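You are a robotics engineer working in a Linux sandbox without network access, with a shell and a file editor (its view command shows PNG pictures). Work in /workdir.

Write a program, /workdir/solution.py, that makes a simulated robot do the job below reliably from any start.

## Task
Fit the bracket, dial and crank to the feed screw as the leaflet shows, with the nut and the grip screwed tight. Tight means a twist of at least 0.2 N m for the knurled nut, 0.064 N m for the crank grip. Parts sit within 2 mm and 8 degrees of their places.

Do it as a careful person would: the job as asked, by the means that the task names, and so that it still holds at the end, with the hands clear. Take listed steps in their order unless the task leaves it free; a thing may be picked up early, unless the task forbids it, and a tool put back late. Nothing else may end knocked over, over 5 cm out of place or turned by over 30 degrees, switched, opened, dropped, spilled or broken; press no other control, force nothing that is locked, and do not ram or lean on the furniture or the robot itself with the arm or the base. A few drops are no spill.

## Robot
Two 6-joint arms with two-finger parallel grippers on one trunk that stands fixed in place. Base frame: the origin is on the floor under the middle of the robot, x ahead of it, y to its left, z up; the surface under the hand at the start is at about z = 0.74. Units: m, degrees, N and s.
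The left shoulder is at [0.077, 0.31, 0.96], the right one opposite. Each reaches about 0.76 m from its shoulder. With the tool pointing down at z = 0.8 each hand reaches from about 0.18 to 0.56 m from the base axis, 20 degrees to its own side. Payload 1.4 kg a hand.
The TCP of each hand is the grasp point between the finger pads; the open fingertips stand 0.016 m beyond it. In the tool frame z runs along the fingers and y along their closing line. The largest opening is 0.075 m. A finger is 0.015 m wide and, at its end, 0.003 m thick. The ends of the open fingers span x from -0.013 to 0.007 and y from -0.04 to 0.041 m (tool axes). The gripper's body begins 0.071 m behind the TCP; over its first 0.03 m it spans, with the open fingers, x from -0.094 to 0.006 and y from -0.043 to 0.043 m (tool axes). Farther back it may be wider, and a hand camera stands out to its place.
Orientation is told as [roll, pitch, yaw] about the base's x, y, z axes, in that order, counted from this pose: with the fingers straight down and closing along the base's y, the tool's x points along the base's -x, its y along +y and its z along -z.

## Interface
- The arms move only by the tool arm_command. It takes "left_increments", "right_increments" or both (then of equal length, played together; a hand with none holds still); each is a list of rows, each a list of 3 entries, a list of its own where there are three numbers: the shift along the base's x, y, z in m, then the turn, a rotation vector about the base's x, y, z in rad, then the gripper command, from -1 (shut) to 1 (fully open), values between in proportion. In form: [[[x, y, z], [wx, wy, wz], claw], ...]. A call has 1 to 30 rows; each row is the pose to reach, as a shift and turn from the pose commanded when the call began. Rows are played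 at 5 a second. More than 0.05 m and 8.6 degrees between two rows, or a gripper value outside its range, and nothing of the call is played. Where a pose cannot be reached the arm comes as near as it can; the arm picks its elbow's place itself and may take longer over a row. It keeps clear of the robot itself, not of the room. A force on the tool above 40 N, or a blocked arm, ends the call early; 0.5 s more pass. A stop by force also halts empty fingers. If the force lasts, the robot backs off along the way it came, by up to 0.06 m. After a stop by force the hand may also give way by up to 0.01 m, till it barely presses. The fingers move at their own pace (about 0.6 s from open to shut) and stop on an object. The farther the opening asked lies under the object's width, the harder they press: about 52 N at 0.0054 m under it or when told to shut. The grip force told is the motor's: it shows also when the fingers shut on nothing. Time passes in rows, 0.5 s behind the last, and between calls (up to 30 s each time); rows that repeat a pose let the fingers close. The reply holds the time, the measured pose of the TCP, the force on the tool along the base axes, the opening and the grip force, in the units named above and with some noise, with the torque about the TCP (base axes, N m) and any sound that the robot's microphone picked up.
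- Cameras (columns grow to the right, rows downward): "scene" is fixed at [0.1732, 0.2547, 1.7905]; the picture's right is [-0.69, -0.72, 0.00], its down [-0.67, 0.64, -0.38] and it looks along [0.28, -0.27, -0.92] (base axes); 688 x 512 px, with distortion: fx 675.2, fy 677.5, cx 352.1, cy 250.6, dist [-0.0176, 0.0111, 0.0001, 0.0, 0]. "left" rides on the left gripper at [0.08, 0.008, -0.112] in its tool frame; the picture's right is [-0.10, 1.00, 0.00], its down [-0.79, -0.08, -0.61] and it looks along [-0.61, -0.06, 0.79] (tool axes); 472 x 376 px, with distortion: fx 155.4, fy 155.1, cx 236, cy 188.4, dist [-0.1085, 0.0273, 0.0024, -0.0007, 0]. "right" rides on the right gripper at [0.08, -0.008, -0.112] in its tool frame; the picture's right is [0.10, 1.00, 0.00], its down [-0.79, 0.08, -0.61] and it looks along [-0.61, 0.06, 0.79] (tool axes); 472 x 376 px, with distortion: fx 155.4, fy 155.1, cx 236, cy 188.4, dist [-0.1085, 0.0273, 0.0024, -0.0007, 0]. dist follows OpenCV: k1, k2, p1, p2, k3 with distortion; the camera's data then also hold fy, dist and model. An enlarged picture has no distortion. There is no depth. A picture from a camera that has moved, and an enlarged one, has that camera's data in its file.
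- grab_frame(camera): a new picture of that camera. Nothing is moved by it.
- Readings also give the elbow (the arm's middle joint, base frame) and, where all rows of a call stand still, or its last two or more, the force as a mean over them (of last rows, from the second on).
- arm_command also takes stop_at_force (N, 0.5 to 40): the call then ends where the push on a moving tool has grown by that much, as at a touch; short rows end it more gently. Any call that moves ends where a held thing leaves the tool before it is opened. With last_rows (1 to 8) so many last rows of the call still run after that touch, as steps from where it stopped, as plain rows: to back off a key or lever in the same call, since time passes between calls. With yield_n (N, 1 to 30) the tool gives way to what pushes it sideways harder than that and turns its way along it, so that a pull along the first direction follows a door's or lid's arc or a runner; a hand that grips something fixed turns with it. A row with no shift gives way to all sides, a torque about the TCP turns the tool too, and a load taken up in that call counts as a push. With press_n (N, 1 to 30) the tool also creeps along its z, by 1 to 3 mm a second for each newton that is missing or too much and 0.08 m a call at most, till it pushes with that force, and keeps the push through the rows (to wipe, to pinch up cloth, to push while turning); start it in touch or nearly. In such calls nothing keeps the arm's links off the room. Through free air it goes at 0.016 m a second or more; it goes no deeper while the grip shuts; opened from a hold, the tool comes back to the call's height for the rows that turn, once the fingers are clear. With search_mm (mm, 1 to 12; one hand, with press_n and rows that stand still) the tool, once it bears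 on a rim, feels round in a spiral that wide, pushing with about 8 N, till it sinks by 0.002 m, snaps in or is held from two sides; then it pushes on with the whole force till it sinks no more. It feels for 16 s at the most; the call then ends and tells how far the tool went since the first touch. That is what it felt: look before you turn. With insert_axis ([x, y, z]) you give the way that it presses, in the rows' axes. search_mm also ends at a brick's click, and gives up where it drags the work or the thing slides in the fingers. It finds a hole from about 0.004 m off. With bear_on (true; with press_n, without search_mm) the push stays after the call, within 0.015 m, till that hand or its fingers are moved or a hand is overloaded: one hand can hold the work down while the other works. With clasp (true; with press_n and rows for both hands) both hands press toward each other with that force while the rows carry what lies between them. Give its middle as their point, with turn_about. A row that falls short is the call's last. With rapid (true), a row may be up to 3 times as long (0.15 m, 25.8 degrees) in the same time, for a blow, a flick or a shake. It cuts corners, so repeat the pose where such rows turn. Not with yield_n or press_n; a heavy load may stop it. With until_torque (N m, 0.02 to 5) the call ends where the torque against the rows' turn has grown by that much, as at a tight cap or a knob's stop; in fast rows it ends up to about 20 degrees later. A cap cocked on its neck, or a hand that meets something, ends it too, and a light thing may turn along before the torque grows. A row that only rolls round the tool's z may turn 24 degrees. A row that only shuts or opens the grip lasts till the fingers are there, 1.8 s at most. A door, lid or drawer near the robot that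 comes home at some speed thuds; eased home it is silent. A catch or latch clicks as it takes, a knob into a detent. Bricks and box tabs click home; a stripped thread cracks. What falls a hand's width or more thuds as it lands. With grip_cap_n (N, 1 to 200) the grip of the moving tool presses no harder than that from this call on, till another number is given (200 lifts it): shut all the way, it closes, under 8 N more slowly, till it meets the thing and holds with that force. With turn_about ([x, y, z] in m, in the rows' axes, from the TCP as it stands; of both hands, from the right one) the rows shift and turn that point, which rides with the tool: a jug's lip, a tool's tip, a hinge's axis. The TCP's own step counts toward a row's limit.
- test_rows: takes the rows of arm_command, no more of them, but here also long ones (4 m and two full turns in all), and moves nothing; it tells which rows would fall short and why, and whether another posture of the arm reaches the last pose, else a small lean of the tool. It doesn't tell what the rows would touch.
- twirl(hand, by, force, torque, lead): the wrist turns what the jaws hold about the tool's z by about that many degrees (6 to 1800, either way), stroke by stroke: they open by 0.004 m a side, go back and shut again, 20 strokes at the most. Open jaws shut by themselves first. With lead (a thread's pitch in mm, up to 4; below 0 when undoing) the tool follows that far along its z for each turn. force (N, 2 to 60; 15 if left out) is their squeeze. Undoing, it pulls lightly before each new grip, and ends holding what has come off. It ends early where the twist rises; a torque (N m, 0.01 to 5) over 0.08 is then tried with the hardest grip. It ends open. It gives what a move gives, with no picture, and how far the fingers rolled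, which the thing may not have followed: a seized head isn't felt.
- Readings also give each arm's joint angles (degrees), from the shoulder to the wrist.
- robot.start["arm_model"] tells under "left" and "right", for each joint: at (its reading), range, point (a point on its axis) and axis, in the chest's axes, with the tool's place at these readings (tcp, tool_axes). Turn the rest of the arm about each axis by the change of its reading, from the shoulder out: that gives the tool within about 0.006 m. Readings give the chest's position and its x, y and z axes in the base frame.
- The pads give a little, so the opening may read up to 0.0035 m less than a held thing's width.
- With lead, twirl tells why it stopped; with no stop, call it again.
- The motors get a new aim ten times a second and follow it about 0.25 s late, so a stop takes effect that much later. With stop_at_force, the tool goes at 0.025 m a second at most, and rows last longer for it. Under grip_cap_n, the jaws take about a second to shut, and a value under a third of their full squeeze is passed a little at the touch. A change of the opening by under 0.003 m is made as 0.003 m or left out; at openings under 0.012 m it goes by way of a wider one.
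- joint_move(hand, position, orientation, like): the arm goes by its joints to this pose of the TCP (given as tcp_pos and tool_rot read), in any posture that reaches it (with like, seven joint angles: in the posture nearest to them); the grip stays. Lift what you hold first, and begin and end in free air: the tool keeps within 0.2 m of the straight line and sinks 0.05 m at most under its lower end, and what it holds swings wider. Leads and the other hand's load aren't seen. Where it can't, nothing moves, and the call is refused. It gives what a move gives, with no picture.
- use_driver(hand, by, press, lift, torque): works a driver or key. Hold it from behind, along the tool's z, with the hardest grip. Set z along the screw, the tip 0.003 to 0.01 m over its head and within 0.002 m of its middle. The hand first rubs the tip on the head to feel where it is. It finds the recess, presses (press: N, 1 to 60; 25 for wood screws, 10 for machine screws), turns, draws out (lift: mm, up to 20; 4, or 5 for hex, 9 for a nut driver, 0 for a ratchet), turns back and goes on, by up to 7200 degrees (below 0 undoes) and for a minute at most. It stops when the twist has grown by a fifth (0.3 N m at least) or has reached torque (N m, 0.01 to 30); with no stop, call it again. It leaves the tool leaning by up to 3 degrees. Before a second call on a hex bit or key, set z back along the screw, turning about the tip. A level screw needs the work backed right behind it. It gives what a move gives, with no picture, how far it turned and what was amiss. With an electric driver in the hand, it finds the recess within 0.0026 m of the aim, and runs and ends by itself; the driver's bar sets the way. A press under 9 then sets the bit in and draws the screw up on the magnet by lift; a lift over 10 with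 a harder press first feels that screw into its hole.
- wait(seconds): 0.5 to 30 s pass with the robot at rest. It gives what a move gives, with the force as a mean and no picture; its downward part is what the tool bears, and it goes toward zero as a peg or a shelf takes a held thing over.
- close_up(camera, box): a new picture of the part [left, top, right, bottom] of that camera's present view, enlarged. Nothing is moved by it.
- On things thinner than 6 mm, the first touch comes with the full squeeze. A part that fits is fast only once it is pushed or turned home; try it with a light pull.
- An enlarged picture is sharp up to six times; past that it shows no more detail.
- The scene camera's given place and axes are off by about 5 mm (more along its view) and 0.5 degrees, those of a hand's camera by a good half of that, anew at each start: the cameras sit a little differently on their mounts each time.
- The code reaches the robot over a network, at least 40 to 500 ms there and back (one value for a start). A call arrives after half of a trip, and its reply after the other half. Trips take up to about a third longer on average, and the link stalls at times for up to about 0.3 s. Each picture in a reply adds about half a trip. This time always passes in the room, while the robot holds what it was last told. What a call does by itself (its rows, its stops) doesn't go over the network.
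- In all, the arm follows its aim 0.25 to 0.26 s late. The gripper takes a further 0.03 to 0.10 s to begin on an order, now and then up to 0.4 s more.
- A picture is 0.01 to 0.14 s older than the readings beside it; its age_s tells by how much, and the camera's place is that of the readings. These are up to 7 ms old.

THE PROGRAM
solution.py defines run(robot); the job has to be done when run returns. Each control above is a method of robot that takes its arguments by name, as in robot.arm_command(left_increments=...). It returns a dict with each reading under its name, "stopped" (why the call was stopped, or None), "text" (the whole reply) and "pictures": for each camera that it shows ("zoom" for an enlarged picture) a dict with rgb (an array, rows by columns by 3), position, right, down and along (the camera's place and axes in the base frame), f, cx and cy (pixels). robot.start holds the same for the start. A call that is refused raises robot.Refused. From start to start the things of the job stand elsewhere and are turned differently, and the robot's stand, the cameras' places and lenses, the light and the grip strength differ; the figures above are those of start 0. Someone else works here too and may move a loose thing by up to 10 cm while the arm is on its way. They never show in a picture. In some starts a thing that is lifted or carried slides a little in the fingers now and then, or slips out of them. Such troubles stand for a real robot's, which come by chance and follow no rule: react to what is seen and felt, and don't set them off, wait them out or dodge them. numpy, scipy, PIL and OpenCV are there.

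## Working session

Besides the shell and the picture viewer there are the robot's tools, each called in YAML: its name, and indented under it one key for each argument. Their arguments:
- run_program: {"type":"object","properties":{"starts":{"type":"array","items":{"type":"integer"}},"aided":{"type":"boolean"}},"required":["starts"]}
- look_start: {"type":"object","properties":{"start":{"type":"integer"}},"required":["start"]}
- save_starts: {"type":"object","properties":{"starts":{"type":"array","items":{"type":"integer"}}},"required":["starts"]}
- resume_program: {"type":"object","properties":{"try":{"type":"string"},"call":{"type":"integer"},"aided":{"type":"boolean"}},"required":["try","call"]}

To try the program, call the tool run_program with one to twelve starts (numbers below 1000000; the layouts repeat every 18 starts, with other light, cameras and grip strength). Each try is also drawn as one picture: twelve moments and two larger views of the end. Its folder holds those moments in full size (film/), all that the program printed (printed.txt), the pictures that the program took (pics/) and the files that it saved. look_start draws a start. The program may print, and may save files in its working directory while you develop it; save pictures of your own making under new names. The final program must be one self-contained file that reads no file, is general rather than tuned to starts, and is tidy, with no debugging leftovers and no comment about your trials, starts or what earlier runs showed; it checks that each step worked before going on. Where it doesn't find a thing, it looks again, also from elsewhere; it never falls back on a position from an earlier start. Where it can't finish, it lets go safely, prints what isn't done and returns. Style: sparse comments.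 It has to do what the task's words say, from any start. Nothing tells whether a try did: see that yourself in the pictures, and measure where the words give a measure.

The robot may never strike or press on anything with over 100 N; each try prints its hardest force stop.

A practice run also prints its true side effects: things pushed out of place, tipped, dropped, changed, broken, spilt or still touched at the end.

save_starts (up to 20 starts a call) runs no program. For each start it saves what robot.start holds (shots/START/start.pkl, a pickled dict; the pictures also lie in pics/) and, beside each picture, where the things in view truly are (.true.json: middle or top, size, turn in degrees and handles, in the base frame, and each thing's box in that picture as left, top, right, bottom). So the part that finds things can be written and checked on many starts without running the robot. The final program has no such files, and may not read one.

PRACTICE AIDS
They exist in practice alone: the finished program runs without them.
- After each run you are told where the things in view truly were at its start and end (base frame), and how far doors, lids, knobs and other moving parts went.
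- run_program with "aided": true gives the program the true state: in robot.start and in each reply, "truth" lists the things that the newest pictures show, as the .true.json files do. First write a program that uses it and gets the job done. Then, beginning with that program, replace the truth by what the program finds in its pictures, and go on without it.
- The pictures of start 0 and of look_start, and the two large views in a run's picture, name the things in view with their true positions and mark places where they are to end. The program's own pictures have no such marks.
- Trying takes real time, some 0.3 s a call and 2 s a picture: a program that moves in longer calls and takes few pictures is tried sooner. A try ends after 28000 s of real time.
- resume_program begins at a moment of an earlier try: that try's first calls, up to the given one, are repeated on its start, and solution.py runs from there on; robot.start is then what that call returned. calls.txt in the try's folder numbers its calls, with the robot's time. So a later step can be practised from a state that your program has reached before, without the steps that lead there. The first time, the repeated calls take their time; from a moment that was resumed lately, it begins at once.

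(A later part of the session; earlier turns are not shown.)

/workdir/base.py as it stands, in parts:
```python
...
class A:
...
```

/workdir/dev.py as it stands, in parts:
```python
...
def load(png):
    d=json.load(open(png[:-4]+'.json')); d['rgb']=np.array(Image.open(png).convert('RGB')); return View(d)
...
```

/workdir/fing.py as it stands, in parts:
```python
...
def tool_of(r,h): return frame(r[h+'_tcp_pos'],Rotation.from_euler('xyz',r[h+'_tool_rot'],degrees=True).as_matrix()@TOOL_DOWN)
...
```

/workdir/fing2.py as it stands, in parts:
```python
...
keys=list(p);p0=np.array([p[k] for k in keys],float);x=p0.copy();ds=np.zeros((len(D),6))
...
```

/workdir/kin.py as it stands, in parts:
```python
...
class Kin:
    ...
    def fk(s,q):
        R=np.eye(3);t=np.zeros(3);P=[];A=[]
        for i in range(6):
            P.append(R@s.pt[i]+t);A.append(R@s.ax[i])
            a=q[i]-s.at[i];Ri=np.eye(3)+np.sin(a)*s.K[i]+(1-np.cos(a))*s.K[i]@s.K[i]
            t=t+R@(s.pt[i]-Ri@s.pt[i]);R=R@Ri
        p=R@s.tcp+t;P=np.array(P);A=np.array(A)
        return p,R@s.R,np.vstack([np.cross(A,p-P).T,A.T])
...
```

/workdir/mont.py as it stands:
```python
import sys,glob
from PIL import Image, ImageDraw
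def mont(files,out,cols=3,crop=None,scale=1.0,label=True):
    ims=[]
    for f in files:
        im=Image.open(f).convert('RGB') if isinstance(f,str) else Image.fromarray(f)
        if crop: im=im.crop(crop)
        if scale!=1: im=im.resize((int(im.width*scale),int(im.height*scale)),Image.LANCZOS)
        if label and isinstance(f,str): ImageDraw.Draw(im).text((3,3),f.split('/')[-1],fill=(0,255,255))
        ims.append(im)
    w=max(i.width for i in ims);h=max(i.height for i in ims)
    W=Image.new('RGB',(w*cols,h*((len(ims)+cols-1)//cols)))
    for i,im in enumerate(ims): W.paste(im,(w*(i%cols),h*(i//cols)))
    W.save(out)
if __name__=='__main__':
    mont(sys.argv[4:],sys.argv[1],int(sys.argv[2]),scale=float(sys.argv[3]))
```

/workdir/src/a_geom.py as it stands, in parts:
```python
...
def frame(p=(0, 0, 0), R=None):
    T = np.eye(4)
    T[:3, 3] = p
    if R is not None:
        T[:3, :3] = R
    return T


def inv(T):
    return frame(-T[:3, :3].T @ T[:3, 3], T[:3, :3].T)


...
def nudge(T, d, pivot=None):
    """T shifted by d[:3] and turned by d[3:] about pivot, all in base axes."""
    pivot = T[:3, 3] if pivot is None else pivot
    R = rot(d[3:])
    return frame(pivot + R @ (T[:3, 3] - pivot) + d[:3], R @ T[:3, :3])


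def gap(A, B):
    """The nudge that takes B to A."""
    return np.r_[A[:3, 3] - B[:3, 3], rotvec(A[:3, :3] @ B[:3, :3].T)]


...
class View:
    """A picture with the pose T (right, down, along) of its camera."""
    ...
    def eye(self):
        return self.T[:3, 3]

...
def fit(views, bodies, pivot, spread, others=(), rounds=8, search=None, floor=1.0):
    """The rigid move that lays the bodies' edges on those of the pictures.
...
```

```bash
cd /workdir && cat t1.py dev.py base.py kin.py && cat e3.py
```

```text
from dev import *
import time
def board():
    s=Shape(6).box(-175,105,-360,360,-15,0,foot=False)
    s.step=2
    for sy in(1,-1):
        s.box(-26,26,*sorted((sy*23,sy*32)),0,22)
        for sx in(1,-1): s.box(*sorted((sx*17,sx*26)),*sorted((sy*6,sy*23)),0,22)
    return s
B=board()
screw=Shape(2).box(-16,16,-22,22,0,26).lathe([(0,26),(8,26),(8,86),(13,86),(13,92),(6,92),(6,150),(4,150),(4,181),(0,181)])
def handmask():
    s=Shape()
    for sy in(1,-1):
        s.block([(8,sy*35,18),(-14,sy*35,18),(8,sy*44,18),(-14,sy*44,18),(10,sy*34,-62),(-90,sy*34,-62),(10,sy*72,-62),(-90,sy*72,-62)])
    s.block([(x,y,z) for x in(14,-100) for y in(-62,62) for z in(-55,-105)])
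    s.block([(x,y,z) for x in(-10,-80) for y in(-32,32) for z in(-100,-250)])
    return s
H=handmask()
if __name__=='__main__':
  log=pickle.load(open('runs/006_start0/log.pkl','rb'))
  O=frame([.48,-.085,.755])
  ims=[];out=[]
  for e in log:
    v=View(e['pic']);h=e['h'];r=e['r']
    tool=frame(r[h+'_tcp_pos'],Rotation.from_euler('xyz',r[h+'_tool_rot'],degrees=True).as_matrix()@TOOL_DOWN)
    mount=inv(tool)@v.T
    t0=time.time()
    for sp in(1,.3):
        v.covers=[(H,v.T@inv(mount))]
        M,C,sup=fit([v],[(B,O),(screw,O)],tool[:3,3],[.01]*3+[.08]*3,search=np.r_[[.005]*3,[.05]*3]*sp,rounds=9,floor=.7)
        v.T=inv(M)@v.T
    true=v.T@inv(mount);v.covers=[(H,true)]
    g=gap(true,tool)
    print(h,np.array(r[h+'_joint angles'])[[0,1,3,4,5,6]],g[:3]*1e3,np.degrees(g[3:]),'tool',tool[:3,:3].T@g[:3]*1e3,np.degrees(tool[:3,:3].T@g[3:]),round(sup,2),round(time.time()-t0,2))
    ims.append(draw(v,[(B,O),(screw,O)],1))
  print(mount)
  mont(ims[:12],'pics/a.png',3);mont(ims[13:25],'pics/b.png',3)
import sys,json,pickle,glob,os
sys.path.insert(0,'/workdir/src')
from a_geom import *
from PIL import Image
from mont import mont
np.set_printoptions(precision=2,suppress=True,linewidth=160)
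def load(png):
    d=json.load(open(png[:-4]+'.json')); d['rgb']=np.array(Image.open(png).convert('RGB')); return View(d)
def draw(v,bodies,scale=2,crop=None,col=(0,255,0),im=None,occl=None):
    if im is None: im=cv2.resize(v.rgb,None,fx=scale,fy=scale,interpolation=cv2.INTER_CUBIC)
    for s,T in bodies:
        P,t,rim=v.contour(s,T,bodies if occl is None else occl)
        for (x,y),r in zip(v.project(P)*scale-.5,rim):
            cv2.circle(im,(int(round(x*16)),int(round(y*16))),10,col if r else (0,200,255),-1,cv2.LINE_AA,4)
    if crop: im=im[int(crop[1]*scale):int(crop[3]*scale),int(crop[0]*scale):int(crop[2]*scale)]
    return im
import numpy as np, pickle, time
from scipy.spatial.transform import Rotation as Rot
def rot(v): return Rot.from_rotvec(v).as_matrix()
def rv(R): return Rot.from_matrix(R).as_rotvec()
R0=np.diag([-1.,1,-1])
def ori(yaw,pitch):
    return rot([0,0,np.radians(yaw)])@rot([0,-np.radians(pitch),0])@R0
def pose(r,h):
    return np.array(r[h+'_tcp_pos']),Rot.from_euler('xyz',r[h+'_tool_rot'],degrees=True).as_matrix()@R0
class A:
    def __init__(s,robot,h):
        s.rb=robot;s.h=h;s.r=robot.start;s.p,s.R=pose(s.r,h);s.g=1.
    def go(s,p,R,hold=0,step=.03,**k):
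        dp=np.array(p)-s.p;w=rv(R@s.R.T)
        n=max(1,int(np.ceil(max(np.linalg.norm(dp)/step,np.linalg.norm(w)/.12))))
        rows=[[(dp*i/n).tolist(),(w*i/n).tolist(),s.g] for i in range(1,n+1)]
        rows+=[rows[-1]]*hold
        s.r=s.rb.arm_command(**{s.h+'_increments':rows},**k)
        s.p,s.R=np.array(p,float),R
        return s.r
    def err(s):
        p,R=pose(s.r,s.h); return np.round((p-s.p)*1e3,1),np.round(np.degrees(rv(R@s.R.T)),1)
import numpy as np, pickle
from scipy.spatial.transform import Rotation as Rot
def rot(v): return Rot.from_rotvec(v).as_matrix()
def rv(R): return Rot.from_matrix(R).as_rotvec()
R0=np.diag([-1.,1,-1])
def ori(yaw,pitch):
    return rot([0,0,np.radians(yaw)])@rot([0,-np.radians(pitch),0])@R0
class Kin:
    def __init__(s,start,hand):
        m=start['arm_model'][hand]; A=np.array(start['chest axes']).T; o=np.array(start['chest position'])
        s.idx=[0,1,3,4,5,6]
        s.at=np.radians(np.array(m['at'])[s.idx]); s.rng=np.radians(np.array(m['range'])[s.idx])
        s.pt=np.array(m['point'])[s.idx]@A.T+o; s.ax=np.array(m['axis'])[s.idx]@A.T
        s.ax/=np.linalg.norm(s.ax,axis=1)[:,None]
        s.tcp=A@m['tcp']+o; s.R=A@np.array(m['tool_axes']).T
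        s.K=[np.array([[0,-a[2],a[1]],[a[2],0,-a[0]],[-a[1],a[0],0]]) for a in s.ax]
    def fk(s,q):
        R=np.eye(3);t=np.zeros(3);P=[];A=[]
        for i in range(6):
            P.append(R@s.pt[i]+t);A.append(R@s.ax[i])
            a=q[i]-s.at[i];Ri=np.eye(3)+np.sin(a)*s.K[i]+(1-np.cos(a))*s.K[i]@s.K[i]
            t=t+R@(s.pt[i]-Ri@s.pt[i]);R=R@Ri
        p=R@s.tcp+t;P=np.array(P);A=np.array(A)
        return p,R@s.R,np.vstack([np.cross(A,p-P).T,A.T])
    def ik(s,p,R,q=None,n=40):
        q=s.at.copy() if q is None else q.copy()
        for _ in range(n):
            p1,R1,J=s.fk(q);e=np.r_[p-p1,0.2*rv(R@R1.T)];J[3:]*=0.2
            if np.linalg.norm(e)<1e-4: break
            d=J.T@np.linalg.solve(J@J.T+1e-4*np.eye(6),e); d*=min(1,.4/np.abs(d).max())
            q=np.clip(q+d,s.rng[:,0],s.rng[:,1])
        return q,np.linalg.norm(e)
def run(robot):
    log=[]
    L=A(robot,'left');Rr=A(robot,'right')
    S=[np.array(t['centre'])+[.115,-.11,0] for t in sorted((t for t in robot.start['truth'] if t['name']=='thrust race'),key=lambda t:t['centre'][1])][0]
    S[2]=0
    def snap(a,tag,boxes=()):
        r=robot.grab_frame(camera=a.h);c=r['pictures'][a.h]
        zs=[robot.close_up(camera=a.h,box=b)['pictures']['zoom'] for b in boxes]
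        log.append(dict(tag=tag,h=a.h,r=a.r,pic=c,zooms=zs,S=S))
    for a,sg in((L,1),(Rr,-1)):
        a.go([a.p[0],a.p[1],1.02],a.R)
        a.go([.26,.42*sg,1.02],ori(0,0))
    for a,sg in((L,1),(Rr,-1)):
        a.go([S[0]-.07,S[1]+.2*sg,.88],ori(0,0),hold=2); snap(a,'fingers',[[177,130,295,224],[160,150,239,213],[240,150,319,213]])
        d=np.degrees(np.arctan2(S[1]-.3*sg,S[0]-.06))
        for (x,y,z,yaw,th) in [(-.05,.2,.86,0,30),(-.1,.15,.83,0,45),(0,.2,.83,-30*sg,45),(-.02,.15,.84,20*sg,45),(-.02,.08,.97,d,45),(-.01,.01,.975,d,48),(-.01,.01,.975,d+25,55),(-.01,.01,.975,d+50,70),(-.01,.01,.975,d,70),(-.01,.01,.975,d-50,70),(-.01,.01,.975,d-25,55),(-.01,.01,.975,d,48),(-.08,.08,.97,d-20*sg,45)]:
            a.go(S+[x,sg*y,z],ori(yaw,th),hold=2); snap(a,'p')
        a.go([.26,.42*sg,1.02],ori(0,0))
    pickle.dump(log,open('log.pkl','wb'))
```

```bash
cd /workdir && cat dims.py fing.py fing2.py && python3 -c "
import pickle,json
s=pickle.load(open('shots/0/start.pkl','rb'))
print(json.dumps(s['arm_model'])); print(s.keys())
" && cat shots/0/pics/*scene*.true.json | head -c 3500; ls shots/0/pics
```

```text
from dev import *
from t1 import H as HM
def hull_of(*circles,n=40):
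    a=np.arange(n)*2*np.pi/n
    pts=np.concatenate([np.c_[x+r*np.cos(a),y+r*np.sin(a)] for x,y,r in circles])
    return pts[ConvexHull(pts).vertices]
M={}
M['race']=(lambda R,c,h,ri,rc:Shape(1.5).lathe([(ri,0),(R-c,0),(R,c),(R,9-c),(R-c,9),(rc,9),(ri,8.4)]),dict(R=13,c=.7,h=3,ri=6.2,rc=6.7))
M['fibre']=(lambda R,c,ri:Shape(1.5).lathe([(ri,0),(R-c,0),(R,c),(R,4-c),(R-c,4),(ri,4),(ri,0)]),dict(R=17,c=.5,ri=11.4))
M['black']=(M['fibre'][0],dict(R=11,c=.5,ri=4.4))
M['dial']=(lambda R,R2,c,ri,zk:Shape(2).lathe([(ri,0),(R2,0),(R2,zk),(R,zk+.01),(R,18-c),(R-c,18),(ri,18),(ri,0)],hidden=(2,)),dict(R=25,R2=24.6,c=1,ri=11.4,zk=12))
M['hub']=(lambda R,c,hf,rb,cb,ri:Shape(1.5).lathe([(ri,0),(R,0),(R,hf-c),(R-c,hf),(rb,hf),(rb,26-cb),(rb-cb,26),(ri,26),(ri,0)]),dict(R=19,c=.7,hf=4,rb=11,cb=1,ri=6.5))
M['nut']=(lambda R,c,z0,rb,ri:Shape(1.5).lathe([(ri,0),(rb,0),(rb,z0),(R-c,z0),(R,z0+c),(R,15-c),(R-c,15),(ri,15),(ri,0)]),dict(R=13,c=1,z0=3,rb=9,ri=4.4))
M['bracket']=(lambda rb,c,rr,ri,hf,re,xe,rh,dr:Shape(2).lathe([(0,hf),(rb,hf),(rb,20-c),(rb-c,20),(rr,20),(rr,20-dr)],solid=False).lathe([(rr+1,20-dr),(ri,20-dr),(ri,0)]).prism(hull_of((0,0,23),(xe,0,re),(-xe,0,re)),0,hf).block([(rb*np.cos(t),rb*np.sin(t),z) for t in np.arange(16)*np.pi/8 for z in(hf,20-dr)]).lathe([(rh+1,hf),(rh,hf),(rh,0)],at=(xe,0)).lathe([(rh+1,hf),(rh,hf),(rh,0)],at=(-xe,0)),dict(rb=21,c=.7,rr=13.4,ri=6.3,hf=8,re=8.5,xe=30,rh=3.3,dr=3))
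M['crank']=(lambda x0,r0,x1,r1,s,rh,xh:Shape(1.5).prism(hull_of((x0,0,r0),(x1,0,r1)),0,12).box(-s,s,-s,s,0,12,hole=True).lathe([(rh+1,12),(rh,12),(rh,0)],at=(xh,0)),dict(x0=-12,r0=12,x1=46,r1=9,s=4.5,rh=3.5,xh=45))
M['grip']=(lambda r0,z0,r1,z1,r2,z2,r3,z3,r4,rt,zb:Shape(1.5).lathe([(0,zb),(r0,zb),(r0,z0),(r1,z1),(r2,z2),(r3,z3),(r4,55),(rt,58),(0,58)],hidden=(3,4,5,6)),dict(r0=6.3,z0=14,r1=7.8,z1=21,r2=9,z2=36,r3=9,z3=46,r4=7.5,rt=6,zb=10))
M['screw']=(lambda zb,bx,by,ra,zc0,zc1,rc,rs,zs,sq,zq,rt,zt,rtt:Shape(1.5).box(-bx,bx,-by,by,0,zb).lathe([(0,zb),(ra,zb),(ra,zc0),(rc,zc0),(rc,zc1),(rs,zc1),(rs,zs),(sq,zs+1)]).box(-sq,sq,-sq,sq,zs+1,zq).lathe([(0,zq),(rt,zq),(rt,zt),(rtt,181),(0,181)]),dict(zb=26,bx=22,by=16,ra=8,zc0=86,zc1=92,rc=13,rs=6,zs=149,sq=4.1,zq=163,rt=3.9,zt=178.5,rtt=3.1))
def nest(X,Y,xi,yi,g,h):
    s=Shape(1.5)
    for sy in(1,-1):
        s.box(*sorted((sy*yi,sy*Y)),-X,X,0,h)
        for sx in(1,-1): s.box(*sorted((sy*g,sy*yi)),*sorted((sx*xi,sx*X)),0,h)
    return s
M['nest']=(nest,dict(X=26,Y=32,xi=17,yi=23,g=6,h=22))
M['block']=(lambda X,Y,h:Shape(1.5).box(-X,X,-Y,Y,0,h),dict(X=14,Y=14,h=14))
names={'race':'thrust race','fibre':'fibre washer','black':'black washer','dial':'graduated dial','hub':'dial hub','nut':'knurled nut','bracket':'screw bracket','crank':'crank arm','grip':'crank grip','screw':'feed screw','nest':'feed screw','block':'crank grip'}
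def truth(s):
    out={}
    for c in ['scene','left','right']:
        for t in json.load(open(f'shots/{s}/pics/000_{c}.true.json'))['things']: out.setdefault(t['name'],t)
    return out
def shift_search(v,shape,T,r):
    P,t,rim=v.contour(shape,T); uv,n=v.normals(P,t)
    g=[cv2.Sobel(v.img,cv2.CV_32F,*d) for d in((1,0),(0,1))]
    sc=np.zeros((2*r+1,2*r+1));g=[cv2.copyMakeBorder(a,r,r,r,r,0) for a in g]
    for (x,y),m in zip(uv.astype(int),n):
        e=np.linalg.norm(g[0][y:y+2*r+1,x:x+2*r+1]*m[0]+g[1][y:y+2*r+1,x:x+2*r+1]*m[1],axis=2)/8
        sc+=e*e/(e*e+50)
    iy,ix=np.unravel_index(cv2.GaussianBlur(sc,(0,0),1).argmax(),sc.shape)
    v.c=v.c+[ix-r,iy-r]
order=['race',None,'bracket','hub','dial','fibre','crank','black','nut','grip','screw','screw']
data={k:[] for k in M}
for s in (6,17,13):
    tr=truth(s)
    for nm,f in zip(order,sorted(glob.glob(f'runs/003_start{s}/pics/*zoom.png'))):
        if nm is None or (s==17 and nm=='bracket'): continue
        for k in [nm]+(['nest'] if nm=='screw' and '012' in f else [])+(['block'] if nm=='grip' else []):
            t=tr[names[k]];T=frame([*t['centre'][:2],t['foot_top_z'][0] if k!='block' else .755],rot_z(t['yaw']))
            if k=='crank': T=T@frame([-.0155,0,0])
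            data[k].append((load(f),T))
T=frame([.48,-.085,.755],rot_z(-90))
data['nest'].append((load('runs/001_start0/pics/008_zoom.png'),T));data['screw'].append((load('runs/001_start0/pics/008_zoom.png'),T))
def pfit(k):
    mk,p=M[k];p=dict(p);keys=list(p);p0=np.array([p[x] for x in keys],float);x=p0.copy()
    D=data[k];sh=mk(*x)
    occ=lambda T:{'screw':[(nest(**M['nest'][1]),T)],'nest':[(M['screw'][0](**M['screw'][1]),T)],'block':[(M['grip'][0](**M['grip'][1]),T@frame([0,0,.004]))]}.get(k,[])
    for v,T in D: shift_search(v,sh,T,70)
    Ts=[T for v,T in D]
    for it,sg in enumerate([3,2.5,2,1.5,1.5,1.2,1.2,1.2]):
        sh=mk(*x);alts=[mk(*(x+1e-3*e)) for e in np.eye(len(x))]
        n_=len(x)+6*len(D);A=[];b=[];W=[]
        for i,(v,_) in enumerate(D):
            T=Ts[i];eye=apply(inv(T),v.eye);P,t,_=sh.contour(eye);Pw=apply(T,P);ok=v.clear(Pw,[(sh,T)]+occ(T))
            uv,n=v.normals(Pw,t@T[:3,:3].T);off,tr=v.offsets(uv,n,np.full(len(uv),sg))
            J=np.zeros((len(P),n_))
            for j,a in enumerate(alts):
                P2=a.contour(eye)[0]
                if len(P2)==len(P): J[:,j]=np.clip(((v.project(apply(T,P2))-uv)*n).sum(1)/1e-3,-10,10)
            J[:,len(x)+6*i:len(x)+6*i+6]=v.jacobian(Pw,n,T[:3,3])
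            A.append(J[ok]);b.append(off[ok]);W.append((tr/(1+(off/sg)**2))[ok])
        A,b,W=map(np.concatenate,(A,b,W))
        pr=np.diag(np.r_[np.ones(len(x))/1.0**2,np.tile([1/.002**2]*3+[1/.003**2]*2+[1/.02**2],len(D))])
        Hh=(A.T*W)@A+pr;d=np.linalg.solve(Hh,(A.T*W)@b-pr@np.r_[x-p0,np.zeros(6*len(D))])
        x=x+d[:len(x)]
        for i in range(len(D)): Ts[i]=nudge(Ts[i],d[len(x)+6*i:len(x)+6*i+6])
    sd=np.sqrt(np.diag(np.linalg.inv(Hh)))
    print(k,' '.join(f'{a}={b:.2f}({s:.2f})' for a,b,s in zip(keys,x,sd)))
    ims=[]
    for (v,_),T in zip(D,Ts):
        u=v.project(v.contour(sh,T)[0]);c=(u.min(0)+u.max(0))/2;r=max(np.ptp(u,axis=0))/2+8
        sc=400/2/r
        im=draw(v,[(sh,T)],sc,occl=occ(T));im=cv2.getRectSubPix(im,(400,400),tuple(c*sc));ims.append(im)
    return ims
if __name__=='__main__':
    ims=[]
    for k in sys.argv[1:] or M: ims+=pfit(k)[:2]
    mont(ims[:12],'pics/a.png',4)
    if ims[12:]: mont(ims[12:],'pics/b.png',4)
from dev import *
def tool_of(r,h): return frame(r[h+'_tcp_pos'],Rotation.from_euler('xyz',r[h+'_tool_rot'],degrees=True).as_matrix()@TOOL_DOWN)
if __name__=='__main__':
  OUT={-1:[],1:[]};IN={-1:[],1:[]};TIP={-1:[],1:[]}
  zs=np.array([12,8,4,0,-4,-8,-12,-16,-20]);
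  for f in sorted(glob.glob('runs/008*/log.pkl')):
    for e in pickle.load(open(f,'rb')):
        if e['tag']!='fingers': continue
        h=e['h'];tool=tool_of(e['r'],h);m=inv(tool)@View(e['pic']).T
        print(h,m[:3,3]*1e3,(m[:3,:3].ravel()*1000).round(),e['r'][h+'_grip_width'],end=' ')
        for z,sg in zip(e['zooms'][1:],(-1,1)):
            v=View(z);v.T=m
            g=v.img[...,0];mask=(g<115)&(g-v.img[...,2]<35)
            n,l,st,_=cv2.connectedComponentsWithStats(mask.astype(np.uint8));k=1+st[1:,4].argmax()
            c=max(cv2.findContours((l==k).astype(np.uint8),0,1)[0],key=len)[:,0]+.5
            c=c[v.inside(c)]
            d=np.c_[(c-v.c)/v.f,np.ones(len(c))]@m[:3,:3].T
            P=(v.eye+d*((.0065-v.eye[0])/d[:,0])[:,None])*1e3
            tip=P[P[:,2]>P[:,2].max()-.4].mean(0);TIP[sg].append(tip);print(tip[1:],end=' ')
        print()
  for sg in TIP: print(np.mean(TIP[sg],0),np.std(TIP[sg],0))
from dev import *
from fing import tool_of
def fingers(t0,ta,z1,t1,t2,xa,x2,x3,x4,y0,w=75):
    s=Shape(1.0)
    for sg in(1,-1):
        pl=[(7,t2,-28),(7,t1,z1),(7,t0,13.5),(7,ta,14.4),(7,y0,14.4),(5,0,16),(xa,0,16),(x2,0,5),(x3,0,-10),(x4,0,-25)]
        pl=[(x,sg*(w/2+y),z) for x,y,z in pl]
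        for a,b in zip(pl[:-1],pl[1:]): s.line(a,b,[0,0,1],[0,0,-1])
    return s
p=dict(t0=3,ta=2.3,z1=-8,t1=8,t2=19,xa=-6,x2=-15,x3=-29,x4=-45,y0=.3)
D=[]
for f in sorted(glob.glob('runs/008*/log.pkl')):
    for e in pickle.load(open(f,'rb')):
        if e['tag']!='fingers': continue
        h=e['h'];m=inv(tool_of(e['r'],h))@View(e['pic']).T
        vs=[View(z) for z in e['zooms'][1:]]
        for v in vs: v.T=m
        D.append(vs)
keys=list(p);p0=np.array([p[k] for k in keys],float);x=p0.copy();ds=np.zeros((len(D),6))
Ts=[np.eye(4) for _ in D]
for it,sg in enumerate([22,18,15,12,10,8,6,4,3,2,2,1.5,1.5]):
    sh=fingers(*x);alts=[fingers(*(x+1e-3*e)) for e in np.eye(len(x))]
    n_=len(x)+6*len(D);A=[];b=[];W=[]
    for i,vs in enumerate(D):
      for v in vs:
        T=Ts[i];P,t=sh.edges[:,0],sh.edges[:,1];Pw=apply(T,P);ok=v.clear(Pw)
        uv,n=v.normals(Pw,t@T[:3,:3].T);off,tr=v.offsets(uv,n,np.full(len(uv),sg))
        J=np.zeros((len(P),n_))
        for j,a in enumerate(alts):
            P2=a.edges[:,0]
            if len(P2)==len(P): J[:,j]=((v.project(apply(T,P2))-uv)*n).sum(1)/1e-3
        J[:,len(x)+6*i:len(x)+6*i+6]=v.jacobian(Pw,n,v.eye)
        A.append(J[ok]);b.append(off[ok]);W.append((tr/(1+(off/sg)**2)/max(1,sg/2)**2)[ok])
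    A,b,W=map(np.concatenate,(A,b,W))
    pr=np.diag(np.r_[np.ones(len(x))/3.0**2,np.tile([1/.002**2]*3+[1/.004**2]*3,len(D))])
    Hh=(A.T*W)@A+pr;d=np.linalg.solve(Hh,(A.T*W)@b-pr@np.r_[x-p0,ds.ravel()])
    x=x+d[:len(x)];ds+=d[len(x):].reshape(-1,6)
    Ts=[nudge(np.eye(4),ds[i],D[i][0].eye) for i in range(len(D))]
print(dict(zip(keys,x.round(2))),np.sqrt(np.average(b*b,weights=W)))
print(np.c_[ds[:,:3]*1e3,np.degrees(ds[:,3:])],ds.mean(0)*1e3,ds.std(0)*1e3)
print(np.sqrt(np.diag(np.linalg.inv(Hh)))[len(x):len(x)+6]*1e3)
ims=[]
for i in(0,7,10):
    for v in D[i]:
        im=cv2.resize(v.rgb,None,fx=1.5,fy=1.5)
        for u in v.project(apply(Ts[i],sh.edges[:,0]))*1.5-.5: cv2.circle(im,tuple((u*16).astype(int)),12,(0,255,0),-1,16,4)
        ims.append(im)
mont(ims[:4],'pics/a.png',2)
{"left": {"at": [-29.16, 4.79, 0.01, 93.83, 81.65, 90.62, -28.59], "range": [[-148.0, 173.0], [-88.0, 118.0], [0.0, 0.0], [2.0, 175.0], [-88.0, 88.0], [2.0, 178.0], [-118.0, 118.0]], "point": [[0.06, 0.3, -0.0409], [0.0775, 0.3097, 0.0], [0.0775, 0.3097, 0.0], [0.0967, 0.3205, 0.2631], [0.3161, 0.4429, 0.2857], [0.3503, 0.462, 0.2115], [0.3155, 0.443, 0.1764]], "axis": [[0.0, 0.0, -1.0], [-0.4872, 0.8733, 0.0], [0.0, 0.0, 0.0], [-0.4872, 0.8733, 0.0], [-0.4872, 0.8733, 0.0], [0.8733, 0.4872, -0.0045], [0.0092, -0.0072, 0.9999]], "slides": [false, false, false, false, false, false, false], "tcp": [0.2703, 0.4435, 0.0458], "tool_axes": [[-0.9999, -0.0099, 0.0091], [-0.0098, 0.9999, 0.0073], [-0.0092, 0.0072, -0.9999]]}, "right": {"at": [26.81, 8.61, 0.0, 88.95, 82.13, 89.54, 26.35], "range": [[-148.0, 173.0], [-88.0, 118.0], [0.0, 0.0], [2.0, 175.0], [-88.0, 88.0], [2.0, 178.0], [-118.0, 118.0]], "point": [[0.06, -0.3, -0.0409], [0.0778, -0.291, 0.0], [0.0778, -0.291, 0.0], [0.1131, -0.2731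, 0.261], [0.3369, -0.16, 0.2882], [0.3725, -0.142, 0.2145], [0.3373, -0.1595, 0.1789]], "axis": [[0.0, 0.0, 1.0], [-0.451, 0.8925, 0.0], [0.0, 0.0, 0.0], [-0.451, 0.8925, 0.0], [-0.451, 0.8925, 0.0], [-0.8925, -0.451, -0.0054], [0.0012, 0.0096, -1.0]], "slides": [false, false, false, false, false, false, false], "tcp": [0.2935, -0.1586, 0.0479], "tool_axes": [[-1.0, -0.0081, -0.0012], [-0.0081, 0.9999, 0.0096], [0.0012, 0.0096, -1.0]]}}
dict_keys(['stopped', 'text', 'time', 'left_tcp_pos', 'left_tool_rot', 'left_force', 'left_moment', 'left_grip_width', 'left_grasp_force', 'left_joint angles', 'left_elbow', 'right_tcp_pos', 'right_tool_rot', 'right_force', 'right_moment', 'right_grip_width', 'right_grasp_force', 'right_joint angles', 'right_elbow', 'chest position', 'chest axes', 'pictures', 'arm_model'])
{"time_s": 0.0, "things": [{"name": "thrust race", "centre": [0.365, 0.025, 0.766], "size": [0.026, 0.026, 0.009], "yaw": -90.0, "tilt": 0, "foot_top_z": [0.762, 0.771], "box": [363, 312, 380, 329]}, {"name": "thrust race", "centre": [0.365, 0.085, 0.766], "size": [0.026, 0.026, 0.009], "yaw": -90.0, "tilt": 0, "foot_top_z": [0.762, 0.771], "box": [336, 337, 352, 355]}, {"name": "screw bracket", "centre": [0.44, 0.041, 0.765], "size": [0.077, 0.046, 0.02], "yaw": 139.0, "tilt": 0, "foot_top_z": [0.755, 0.775], "box": [317, 272, 346, 320]}, {"name": "dial hub", "centre": [0.365, 0.239, 0.768], "size": [0.038, 0.038, 0.026], "yaw": -8.0, "tilt": 0, "foot_top_z": [0.755, 0.781], "box": [257, 405, 283, 432]}, {"name": "graduated dial", "centre": [0.541, 0.21, 0.764], "size": [0.05, 0.05, 0.018], "yaw": -85.0, "tilt": 0, "foot_top_z": [0.755, 0.773], "box": [191, 306, 226, 340]}, {"name": "fibre washer", "centre": [0.365, -0.195, 0.764], "size": [0.034, 0.034, 0.004], "yaw":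 -90.0, "tilt": 0, "foot_top_z": [0.762, 0.766], "box": [455, 221, 475, 241]}, {"name": "crank arm", "centre": [0.48, -0.249, 0.768], "size": [0.079, 0.024, 0.012], "yaw": -90.0, "tilt": 0, "foot_top_z": [0.762, 0.774], "box": [419, 149, 450, 184]}, {"name": "black washer", "centre": [0.365, -0.26, 0.764], "size": [0.022, 0.022, 0.004], "yaw": -90.0, "tilt": 0, "foot_top_z": [0.762, 0.766]}, {"name": "knurled nut", "centre": [0.556, -0.176, 0.763], "size": [0.026, 0.026, 0.015], "yaw": -171.0, "tilt": 0, "foot_top_z": [0.755, 0.77], "box": [368, 157, 383, 174]}, {"name": "crank grip", "centre": [0.48, -0.355, 0.788], "size": [0.018, 0.018, 0.058], "yaw": -90.0, "tilt": 0, "foot_top_z": [0.759, 0.817]}, {"name": "feed screw", "centre": [0.48, -0.085, 0.845], "size": [0.044, 0.032, 0.181], "yaw": -90.0, "tilt": 0, "foot_top_z": [0.755, 0.936], "box": [354, 176, 385, 240]}, {"name": "feed screw board", "centre": [0.445, -0.085, 0.758], "size": [0.72, 0.28, 0.037], "yaw": -90.0, "tilt": 0, "foot_top_z": [0.74, 0.777], "box": [161, 101, 585, 466]}]}000_left.json
000_left.png
000_left.true.json
000_right.json
000_right.png
000_right.true.json
000_scene.json
000_scene.png
000_scene.true.json
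```

View /workdir/start0/pics/000_scene.png

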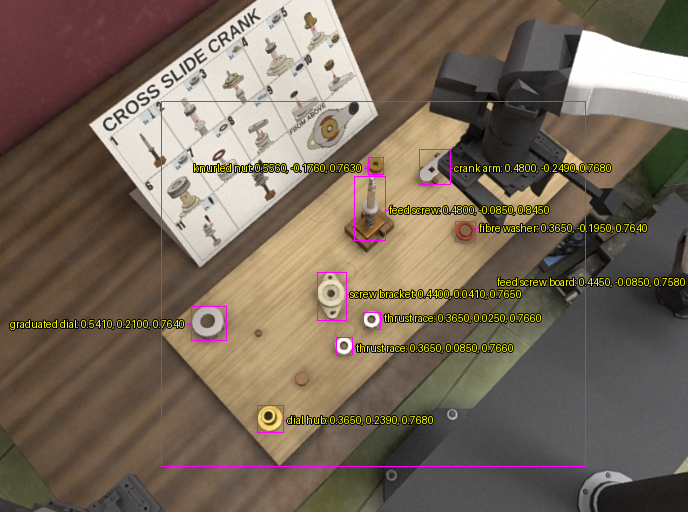

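```bash
cd /workdir && cat > err1.py <<'EOF'
from dev import *
from t1 import B,screw,H
from fing import tool_of
from kin import Kin
import time
st=pickle.load(open('shots/0/start.pkl','rb'))
K={h:Kin(st,h) for h in('left','right')}
out={}
for f in sorted(glob.glob('runs/008*/log.pkl')):
    log=pickle.load(open(f,'rb'))
    for h in K:
        rows=[];E=np.zeros(6);A=[];b=[]
        for e in log:
            if e['h']!=h: continue
            O=frame([*e['S'][:2],.755]);r=e['r'];tool=tool_of(r,h)
            q=np.radians(np.array(r[h+'_joint angles'])[[0,1,3,4,5,6]]);J=K[h].fk(q)[2]
            v=View(e['pic']);mount=inv(tool)@v.T
            F=np.c_[J*.03,np.eye(6)[:,:3]*.005]
            g0=np.zeros(6)
            if A:
                AA=np.vstack(A);g0=F@np.linalg.solve(AA.T@AA+np.eye(9),AA.T@np.concatenate(b))
            best=None
            for tr in range(6):
                g=g0+(np.r_[0,0,0,np.random.randn(3)*.035] if tr else 0)
                v.T=nudge(tool,g)@mount
                for sp in(1,.3):
                    v.covers=[(H,v.T@inv(mount))]
                    M,C,sup=fit([v],[(B,O),(screw,O)],tool[:3,3],[.01]*3+[.08]*3,search=np.r_[[.004]*3,[.03]*3]*sp,rounds=9,floor=.7)
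                    v.T=inv(M)@v.T
                if best is None or sup>best[0]+.02: best=(sup,v.T.copy(),C)
                if sup>.62: break
            sup,T,C=best;g=gap(T@inv(mount),tool)
            rows.append((q,J,tool,g,sup,C))
            if sup>.5:
                W=np.diag([1/.002]*3+[1/.006]*3);A.append(W@F);b.append(W@g)
        out[f,h]=rows
        print(f,h,[round(r[4],2) for r in rows])
pickle.dump(out,open('err.pkl','wb'))
for k in list(out)[:4]:
    print(k)
    for q,J,tool,g,sup,C in out[k]: print(np.degrees(q).round(),g[:3]*1e3,np.degrees(g[3:]),np.sqrt(np.diag(C))[:3]*1e3)
EOF
python3 err1.py
```

```text
runs/008_start12/log.pkl left [0.68, 0.63, 0.68, 0.62, 0.62, 0.74, 0.74, 0.72, 0.76, 0.79, 0.78, 0.72, 0.75, 0.71]
runs/008_start12/log.pkl right [0.7, 0.72, 0.75, 0.67, 0.6, 0.76, 0.72, 0.72, 0.76, 0.67, 0.7, 0.75, 0.7, 0.72]
runs/008_start14/log.pkl left [0.7, 0.72, 0.7, 0.6, 0.64, 0.71, 0.74, 0.72, 0.76, 0.71, 0.75, 0.76, 0.74, 0.71]
runs/008_start14/log.pkl right [0.68, 0.63, 0.59, 0.58, 0.57, 0.73, 0.68, 0.69, 0.69, 0.6, 0.76, 0.72, 0.68, 0.67]
runs/008_start15/log.pkl left [0.64, 0.57, 0.62, 0.54, 0.56, 0.68, 0.7, 0.69, 0.73, 0.62, 0.72, 0.72, 0.67, 0.66]
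runs/008_start15/log.pkl right [0.7, 0.69, 0.63, 0.6, 0.56, 0.75, 0.72, 0.68, 0.64, 0.73, 0.71, 0.73, 0.68, 0.7]
runs/008_start17/log.pkl left [0.66, 0.63, 0.6, 0.61, 0.62, 0.73, 0.71, 0.69, 0.75, 0.62, 0.76, 0.77, 0.71, 0.67]
runs/008_start17/log.pkl right [0.67, 0.68, 0.59, 0.6, 0.58, 0.76, 0.75, 0.73, 0.78, 0.72, 0.76, 0.72, 0.73, 0.71]
runs/008_start26/log.pkl left [0.66, 0.66, 0.66, 0.64, 0.58, 0.74, 0.73, 0.7, 0.81, 0.68, 0.78, 0.75, 0.75, 0.69]
runs/008_start26/log.pkl right [0.67, 0.65, 0.67, 0.58, 0.57, 0.77, 0.72, 0.7, 0.71, 0.73, 0.82, 0.7, 0.72, 0.74]
runs/008_start8/log.pkl left [0.64, 0.57, 0.6, 0.52, 0.53, 0.67, 0.69, 0.7, 0.81, 0.64, 0.69, 0.75, 0.71, 0.65]
runs/008_start8/log.pkl right [0.66, 0.63, 0.65, 0.6, 0.55, 0.74, 0.72, 0.68, 0.58, 0.67, 0.59, 0.72, 0.71, 0.72]
('runs/008_start12/log.pkl', 'left')
[19. 35. 82. 63. 90. 19.] [-1.56  3.87 -1.06] [ 0.11  1.45 -1.21] [0.21 0.22 0.18]
[ 23.  17. 116.  20. 101.  20.] [-0.97  5.8  -6.52] [ 1.03  1.6  -1.33] [0.4  0.37 0.18]
[ 38.  12. 137.  -7. 115.  29.] [ 1.15  6.35 -8.15] [ 2.02  1.41 -1.42] [0.13 0.44 0.22]
[ 15.  22. 124. -11.  80. -10.] [ 1.24  5.04 -7.7 ] [ 1.22  0.98 -1.16] [0.42 0.39 0.17]
[ 34.  26. 112.  10. 124.  44.] [ 0.3   6.08 -6.89] [ 1.67  1.91 -1.17] [0.35 0.16 0.11]
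[31. 15. 99. 21. 85. -5.] [ 1.25  4.12 -8.59] [ 1.84  0.88 -1.18] [0.3  0.23 0.32]
[38. 23. 89. 21. 89. -0.] [ 2.51  4.83 -9.57] [ 2.12  0.95 -1.31] [0.27 0.18 0.27]
[ 45.  22.  93.  14. 114.  18.] [ 4.03  6.1  -9.41] [ 2.71  1.45 -1.09] [0.32 0.18 0.29]
[ 52.  28.  92.  10. 147.  34.] [-0.17  7.06 -7.35] [ 3.05  0.96 -0.7 ] [0.64 0.29 0.33]
[ 38.  15. 116. -20.  90.   0.] [  1.8    6.97 -10.44] [ 2.66  0.58 -0.56] [0.52 0.45 0.37]
[ 24.  28.  91.  10.  33. -35.] [ 3.25  2.01 -7.7 ] [ 1.03  0.17 -0.59] [0.17 0.37 0.26]
[ 32.  23.  93.  14.  64. -20.] [  3.31   4.95 -10.49] [ 1.77  0.46 -0.82] [0.21 0.27 0.25]
[38. 23. 88. 20. 89. -1.] [ 3.53  6.36 -9.12] [ 2.14  0.91 -1.03] [0.27 0.18 0.28]
[ 32.   6. 108.  23.  72. -19.] [ 1.74  4.71 -8.3 ] [ 1.71  0.6  -0.94] [0.35 0.3  0.38]
('runs/008_start12/log.pkl', 'right')
[ 9. 31. 88. 61. 90.  9.] [ 0.99 -1.76  0.24] [-1.48  1.78  1.85] [0.22 0.22 0.18]
[ 11.  13. 121.  17.  95.  10.] [ 0.94 -3.55 -4.35] [-2.1   1.74  1.28] [0.39 0.43 0.19]
[ 26.   5. 147. -13. 107.  19.] [ 2.89 -4.82 -5.75] [-2.91  1.68  0.83] [0.11 0.33 0.19]
[  4.  21. 127. -10.  72. -19.] [ 1.78 -0.13 -6.17] [-2.16  1.67  0.37] [0.41 0.4  0.16]
[ 24.  20. 123.   1. 119.  34.] [ 1.73 -4.59 -4.2 ] [-2.78  2.09  0.68] [0.38 0.14 0.1 ]
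[ 23.   8. 108.  20.  84.  -6.] [ 2.11 -2.4  -6.9 ] [-3.    1.36  0.52] [0.33 0.22 0.46]
[ 32.  14. 100.  18.  89.  -1.] [ 2.35 -2.77 -7.4 ] [-3.17  1.06  0.7 ] [0.29 0.17 0.3 ]
[ 25.  14. 104.  12.  65. -20.] [ 2.42 -1.59 -7.73] [-2.85  0.69  0.31] [0.25 0.23 0.27]
[ 16.  21. 103.   8.  32. -37.] [ 3.84  2.12 -7.1 ] [-2.18  0.51 -0.07] [0.18 0.38 0.23]
[ 32.   7. 126. -22.  89.  -1.] [ 1.04 -4.51 -9.09] [-3.29  0.9  -0.24] [0.51 0.33 0.3 ]
[ 47.  20. 103.   6. 148.  36.] [ 1.75 -5.42 -3.28] [-3.59  1.14  0.3 ] [0.5  0.17 0.3 ]
[ 39.  14. 104.  11. 116.  20.] [ 1.03 -4.24 -6.01] [-3.71  1.33  0.24] [0.5  0.16 0.34]
[ 32.  14. 100.  17.  90.   0.] [ 2.89 -3.76 -8.8 ] [-3.07  0.77  0.55] [0.28 0.2  0.32]
[ 22.  -1. 116.  23.  70. -22.] [ 2.19 -1.38 -6.  ] [-2.87  0.98  0.49] [0.42 0.29 0.36]
('runs/008_start14/log.pkl', 'left')
[ 5. 30. 90. 60. 90.  4.] [-1.02  3.04  1.03] [-0.11  3.19 -1.06] [0.22 0.22 0.18]
[  6.  12. 123.  16.  93.   5.] [-0.68  4.6  -6.94] [ 0.54  3.65 -1.09] [0.38 0.35 0.17]
[ 20.   3. 150. -15. 103.  14.] [  1.7    7.05 -10.4 ] [ 1.77  3.45 -1.21] [0.11 0.38 0.22]
[ -1.  20. 126.  -8.  69. -23.] [ 2.13  2.01 -9.38] [ 0.51  3.09 -1.07] [0.43 0.4  0.17]
[ 20.  18. 126.  -2. 116.  30.] [ 0.89  7.7  -8.49] [ 1.64  3.58 -1.12] [0.36 0.17 0.11]
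[ 20.   6. 110.  20.  84.  -7.] [  2.07   5.79 -10.28] [ 2.11  3.21 -0.89] [0.35 0.27 0.48]
[ 29.  11. 104.  18.  89.  -1.] [  4.15   8.1  -11.89] [ 2.59  2.89 -1.09] [0.27 0.19 0.31]
[ 36.  11. 108.  11. 115.  19.] [  5.66  10.16 -11.3 ] [ 3.16  3.1  -0.9 ] [0.32 0.17 0.27]
[ 45.  17. 107.   7. 148.  36.] [ 6.7  10.23 -8.4 ] [ 3.61  3.06 -0.78] [0.51 0.15 0.29]
[ 29.   4. 130. -23.  90.   0.] [  7.16   8.   -15.2 ] [ 3.07  2.95 -0.43] [0.54 0.35 0.3 ]
[ 13.  18. 106.   8.  31. -38.] [ 5.69  3.16 -9.16] [ 1.37  2.3  -0.55] [0.21 0.38 0.24]
[ 21.  11. 108.  10.  63. -21.] [  4.54   6.07 -12.52] [ 2.25  2.64 -0.74] [0.24 0.21 0.26]
[ 29.  11. 104.  16.  89.  -1.] [  4.59   8.85 -11.68] [ 2.62  2.86 -0.93] [0.27 0.19 0.28]
[ 18.  -4. 119.  24.  69. -23.] [ 3.9   5.73 -9.07] [ 1.95  3.24 -0.8 ] [0.4  0.29 0.35]
('runs/008_start14/log.pkl', 'right')
[23. 37. 78. 65. 90. 22.] [ 1.08 -6.36  1.1 ] [-1.25  2.12 -0.67] [0.25 0.24 0.19]
[ 27.  20. 112.  22. 102.  24.] [-1.4  -9.26 -4.67] [-1.01  2.2  -0.85] [0.44 0.46 0.21]
[ 42.  16. 132.  -4. 118.  32.] [  2.89 -11.02  -6.27] [-1.62  1.85 -0.41] [0.11 0.39 0.2 ]
[ 19.  24. 122. -12.  83.  -7.] [-1.31 -6.19 -7.8 ] [-0.9   1.85 -1.28] [0.54 0.53 0.21]
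[ 37.  30. 106.  15. 126.  47.] [  0.18 -10.35  -5.19] [-1.27  1.69 -0.56] [0.4  0.17 0.11]
[34. 18. 94. 22. 86. -4.] [ 1.43 -6.66 -7.27] [-1.95  2.65 -0.59] [0.38 0.27 0.32]
[41. 27. 82. 22. 89. -1.] [ 2.59 -7.94 -9.44] [-2.11  2.4  -0.37] [0.31 0.2  0.31]
[ 35.  26.  87.  16.  66. -19.] [  2.18  -5.99 -10.11] [-2.24  2.52 -0.31] [0.25 0.26 0.28]
[ 28.  33.  85.  11.  33. -34.] [ 3.85 -5.55 -8.71] [-2.23  2.58  0.06] [0.21 0.44 0.29]
[ 41.  19. 111. -20.  89.  -1.] [  5.25  -8.08 -13.25] [-2.17  2.76 -0.24] [0.54 0.47 0.3 ]
[ 54.  32.  86.  10. 146.  33.] [ 0.24 -8.95 -6.99] [-2.01  1.03 -0.08] [0.55 0.29 0.32]
[ 47.  27.  87.  15. 115.  20.] [  1.62  -7.22 -10.6 ] [-2.07  2.16 -0.15] [0.36 0.18 0.3 ]
[41. 27. 82. 22. 90.  1.] [  1.65  -7.25 -10.08] [-2.07  2.27 -0.37] [0.31 0.2  0.36]
[ 35.  10. 104.  24.  73. -18.] [ 3.21 -6.48 -7.89] [-2.27  2.75 -0.55] [0.45 0.35 0.34]
```

```bash
cd /workdir && cat > err2.py <<'EOF'
from dev import *
from scipy.optimize import minimize
from kin import Kin
out=pickle.load(open('err.pkl','rb'))
def feats(q,J,tool,dq,h):
    R=tool[:3,:3];p=tool[:3,3];F={}
    sg=1 if h=='left' else -1
    for i in range(6): F[f'off{i}']=J[:,i:i+1]
    F['shift']=np.eye(6)[:,:3]*.1
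    F['brot']=np.r_[np.cross(np.eye(3),p-[.06,.3*sg,.9]).T,np.eye(3)]
    F['tshift']=np.r_[R,np.zeros((3,3))]*.1
    F['trot']=np.r_[np.zeros((3,3)),R]
    c=p+R@[-.02,0,-.11]
    tau=np.array([(J[:3,i]+np.cross(J[3:,i],c-p))@[0,0,-1] for i in range(6)])
    for i in range(1,6): F[f'sag{i}']=J[:,i:i+1]*tau[i]*(2 if i<3 else 8)
    for i in range(6): F[f'back{i}']=J[:,i:i+1]*np.sign(dq[i])
    for i in range(3,6): F[f'gs{i}']=J[:,i:i+1]*np.tanh(tau[i]/.01)
    for i in range(6): F[f'scale{i}']=J[:,i:i+1]*(q[i]-np.radians([25,15,105,15,90,0])[i])
    return F
data=[]
for (f,h),rows in out.items():
    Fs=[];g=[];Cs=[];prev=np.radians([-29,4,93,81,90,-28])
    for q,J,tool,gg,sup,C in rows:
        F=feats(q,J,tool,q-prev,h);prev=q
        Fs.append(F);g.append(gg);Cs.append(C)
    keys=list(Fs[0])
    from scipy.linalg import block_diag
    data.append(({k:np.vstack([F[k] for F in Fs]) for k in keys},np.concatenate(g),block_diag(*Cs)*2,h,np.array([r[0] for r in rows]),np.vstack([r[1] for r in rows])))
def covs(x,d):
    F,g,C,h,Q,Js=d;s=np.exp(x)
    Kc=C+sum(s[i]**2*F[k]@F[k].T for i,k in enumerate(keys))
    return Kc+np.diag(np.tile([s[-2]**2]*3+[s[-1]**2]*3,len(Q)))
mk=[k for k in keys if k[:3] in('sag','bac') or k[:2]=='gs']+['shift']
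def nll(x,ret=False):
    A=[];b=[];L=0
    for d in data:
        c=np.linalg.cholesky(covs(x,d));L+=np.log(np.diag(c)).sum()
        M=np.hstack([d[0][k] for k in mk]);M[:,-2]*=1 if d[3]=='left' else -1
        A.append(np.linalg.solve(c,M));b.append(np.linalg.solve(c,d[1]))
    A=np.vstack(A);b=np.concatenate(b);m=np.linalg.solve(A.T@A+np.eye(A.shape[1])/.05**2,A.T@b)
    return m if ret else L+.5*((b-A@m)**2).sum()
x0=np.log([.01]*len(keys)+[.0005,.002])
r=minimize(nll,x0,method='L-BFGS-B',bounds=[(-10,0)]*len(x0),options=dict(maxiter=60))
print(r.fun);print({k:round(float(np.degrees(np.exp(v))),2) for k,v in zip(keys,r.x)},np.exp(r.x[-2:])*[1e3,57.3])
print(dict(zip(mk+['y','z'],np.degrees(nll(r.x,True)).round(2).tolist())))
EOF
time OMP_NUM_THREADS=1 python3 err2.py
```

```text
-5501.766039232936
{'off0': 0.01, 'off1': 0.0, 'off2': 0.2, 'off3': 2.21, 'off4': 0.86, 'off5': 1.8, 'shift': 2.71, 'brot': 0.36, 'tshift': 1.17, 'trot': 0.25, 'sag1': 0.0, 'sag2': 0.0, 'sag3': 0.0, 'sag4': 0.02, 'sag5': 0.56, 'back0': 0.01, 'back1': 0.0, 'back2': 0.0, 'back3': 0.0, 'back4': 0.0, 'back5': 0.0, 'gs3': 0.0, 'gs4': 0.0, 'gs5': 0.11, 'scale0': 0.08, 'scale1': 0.0, 'scale2': 0.0, 'scale3': 0.0, 'scale4': 0.0, 'scale5': 0.28} [0.67 0.18]
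{'sag1': 0.07, 'sag2': 0.51, 'sag3': 0.52, 'sag4': -0.24, 'sag5': -0.06, 'back0': -0.02, 'back1': -0.01, 'back2': 0.02, 'back3': -0.01, 'back4': 0.0, 'back5': -0.03, 'gs3': -0.07, 'gs4': 0.16, 'gs5': -0.77, 'shift': 2.63, 'y': -0.12, 'z': -1.19}
real	0m14.045s
user	0m13.783s
sys	0m0.052s
```

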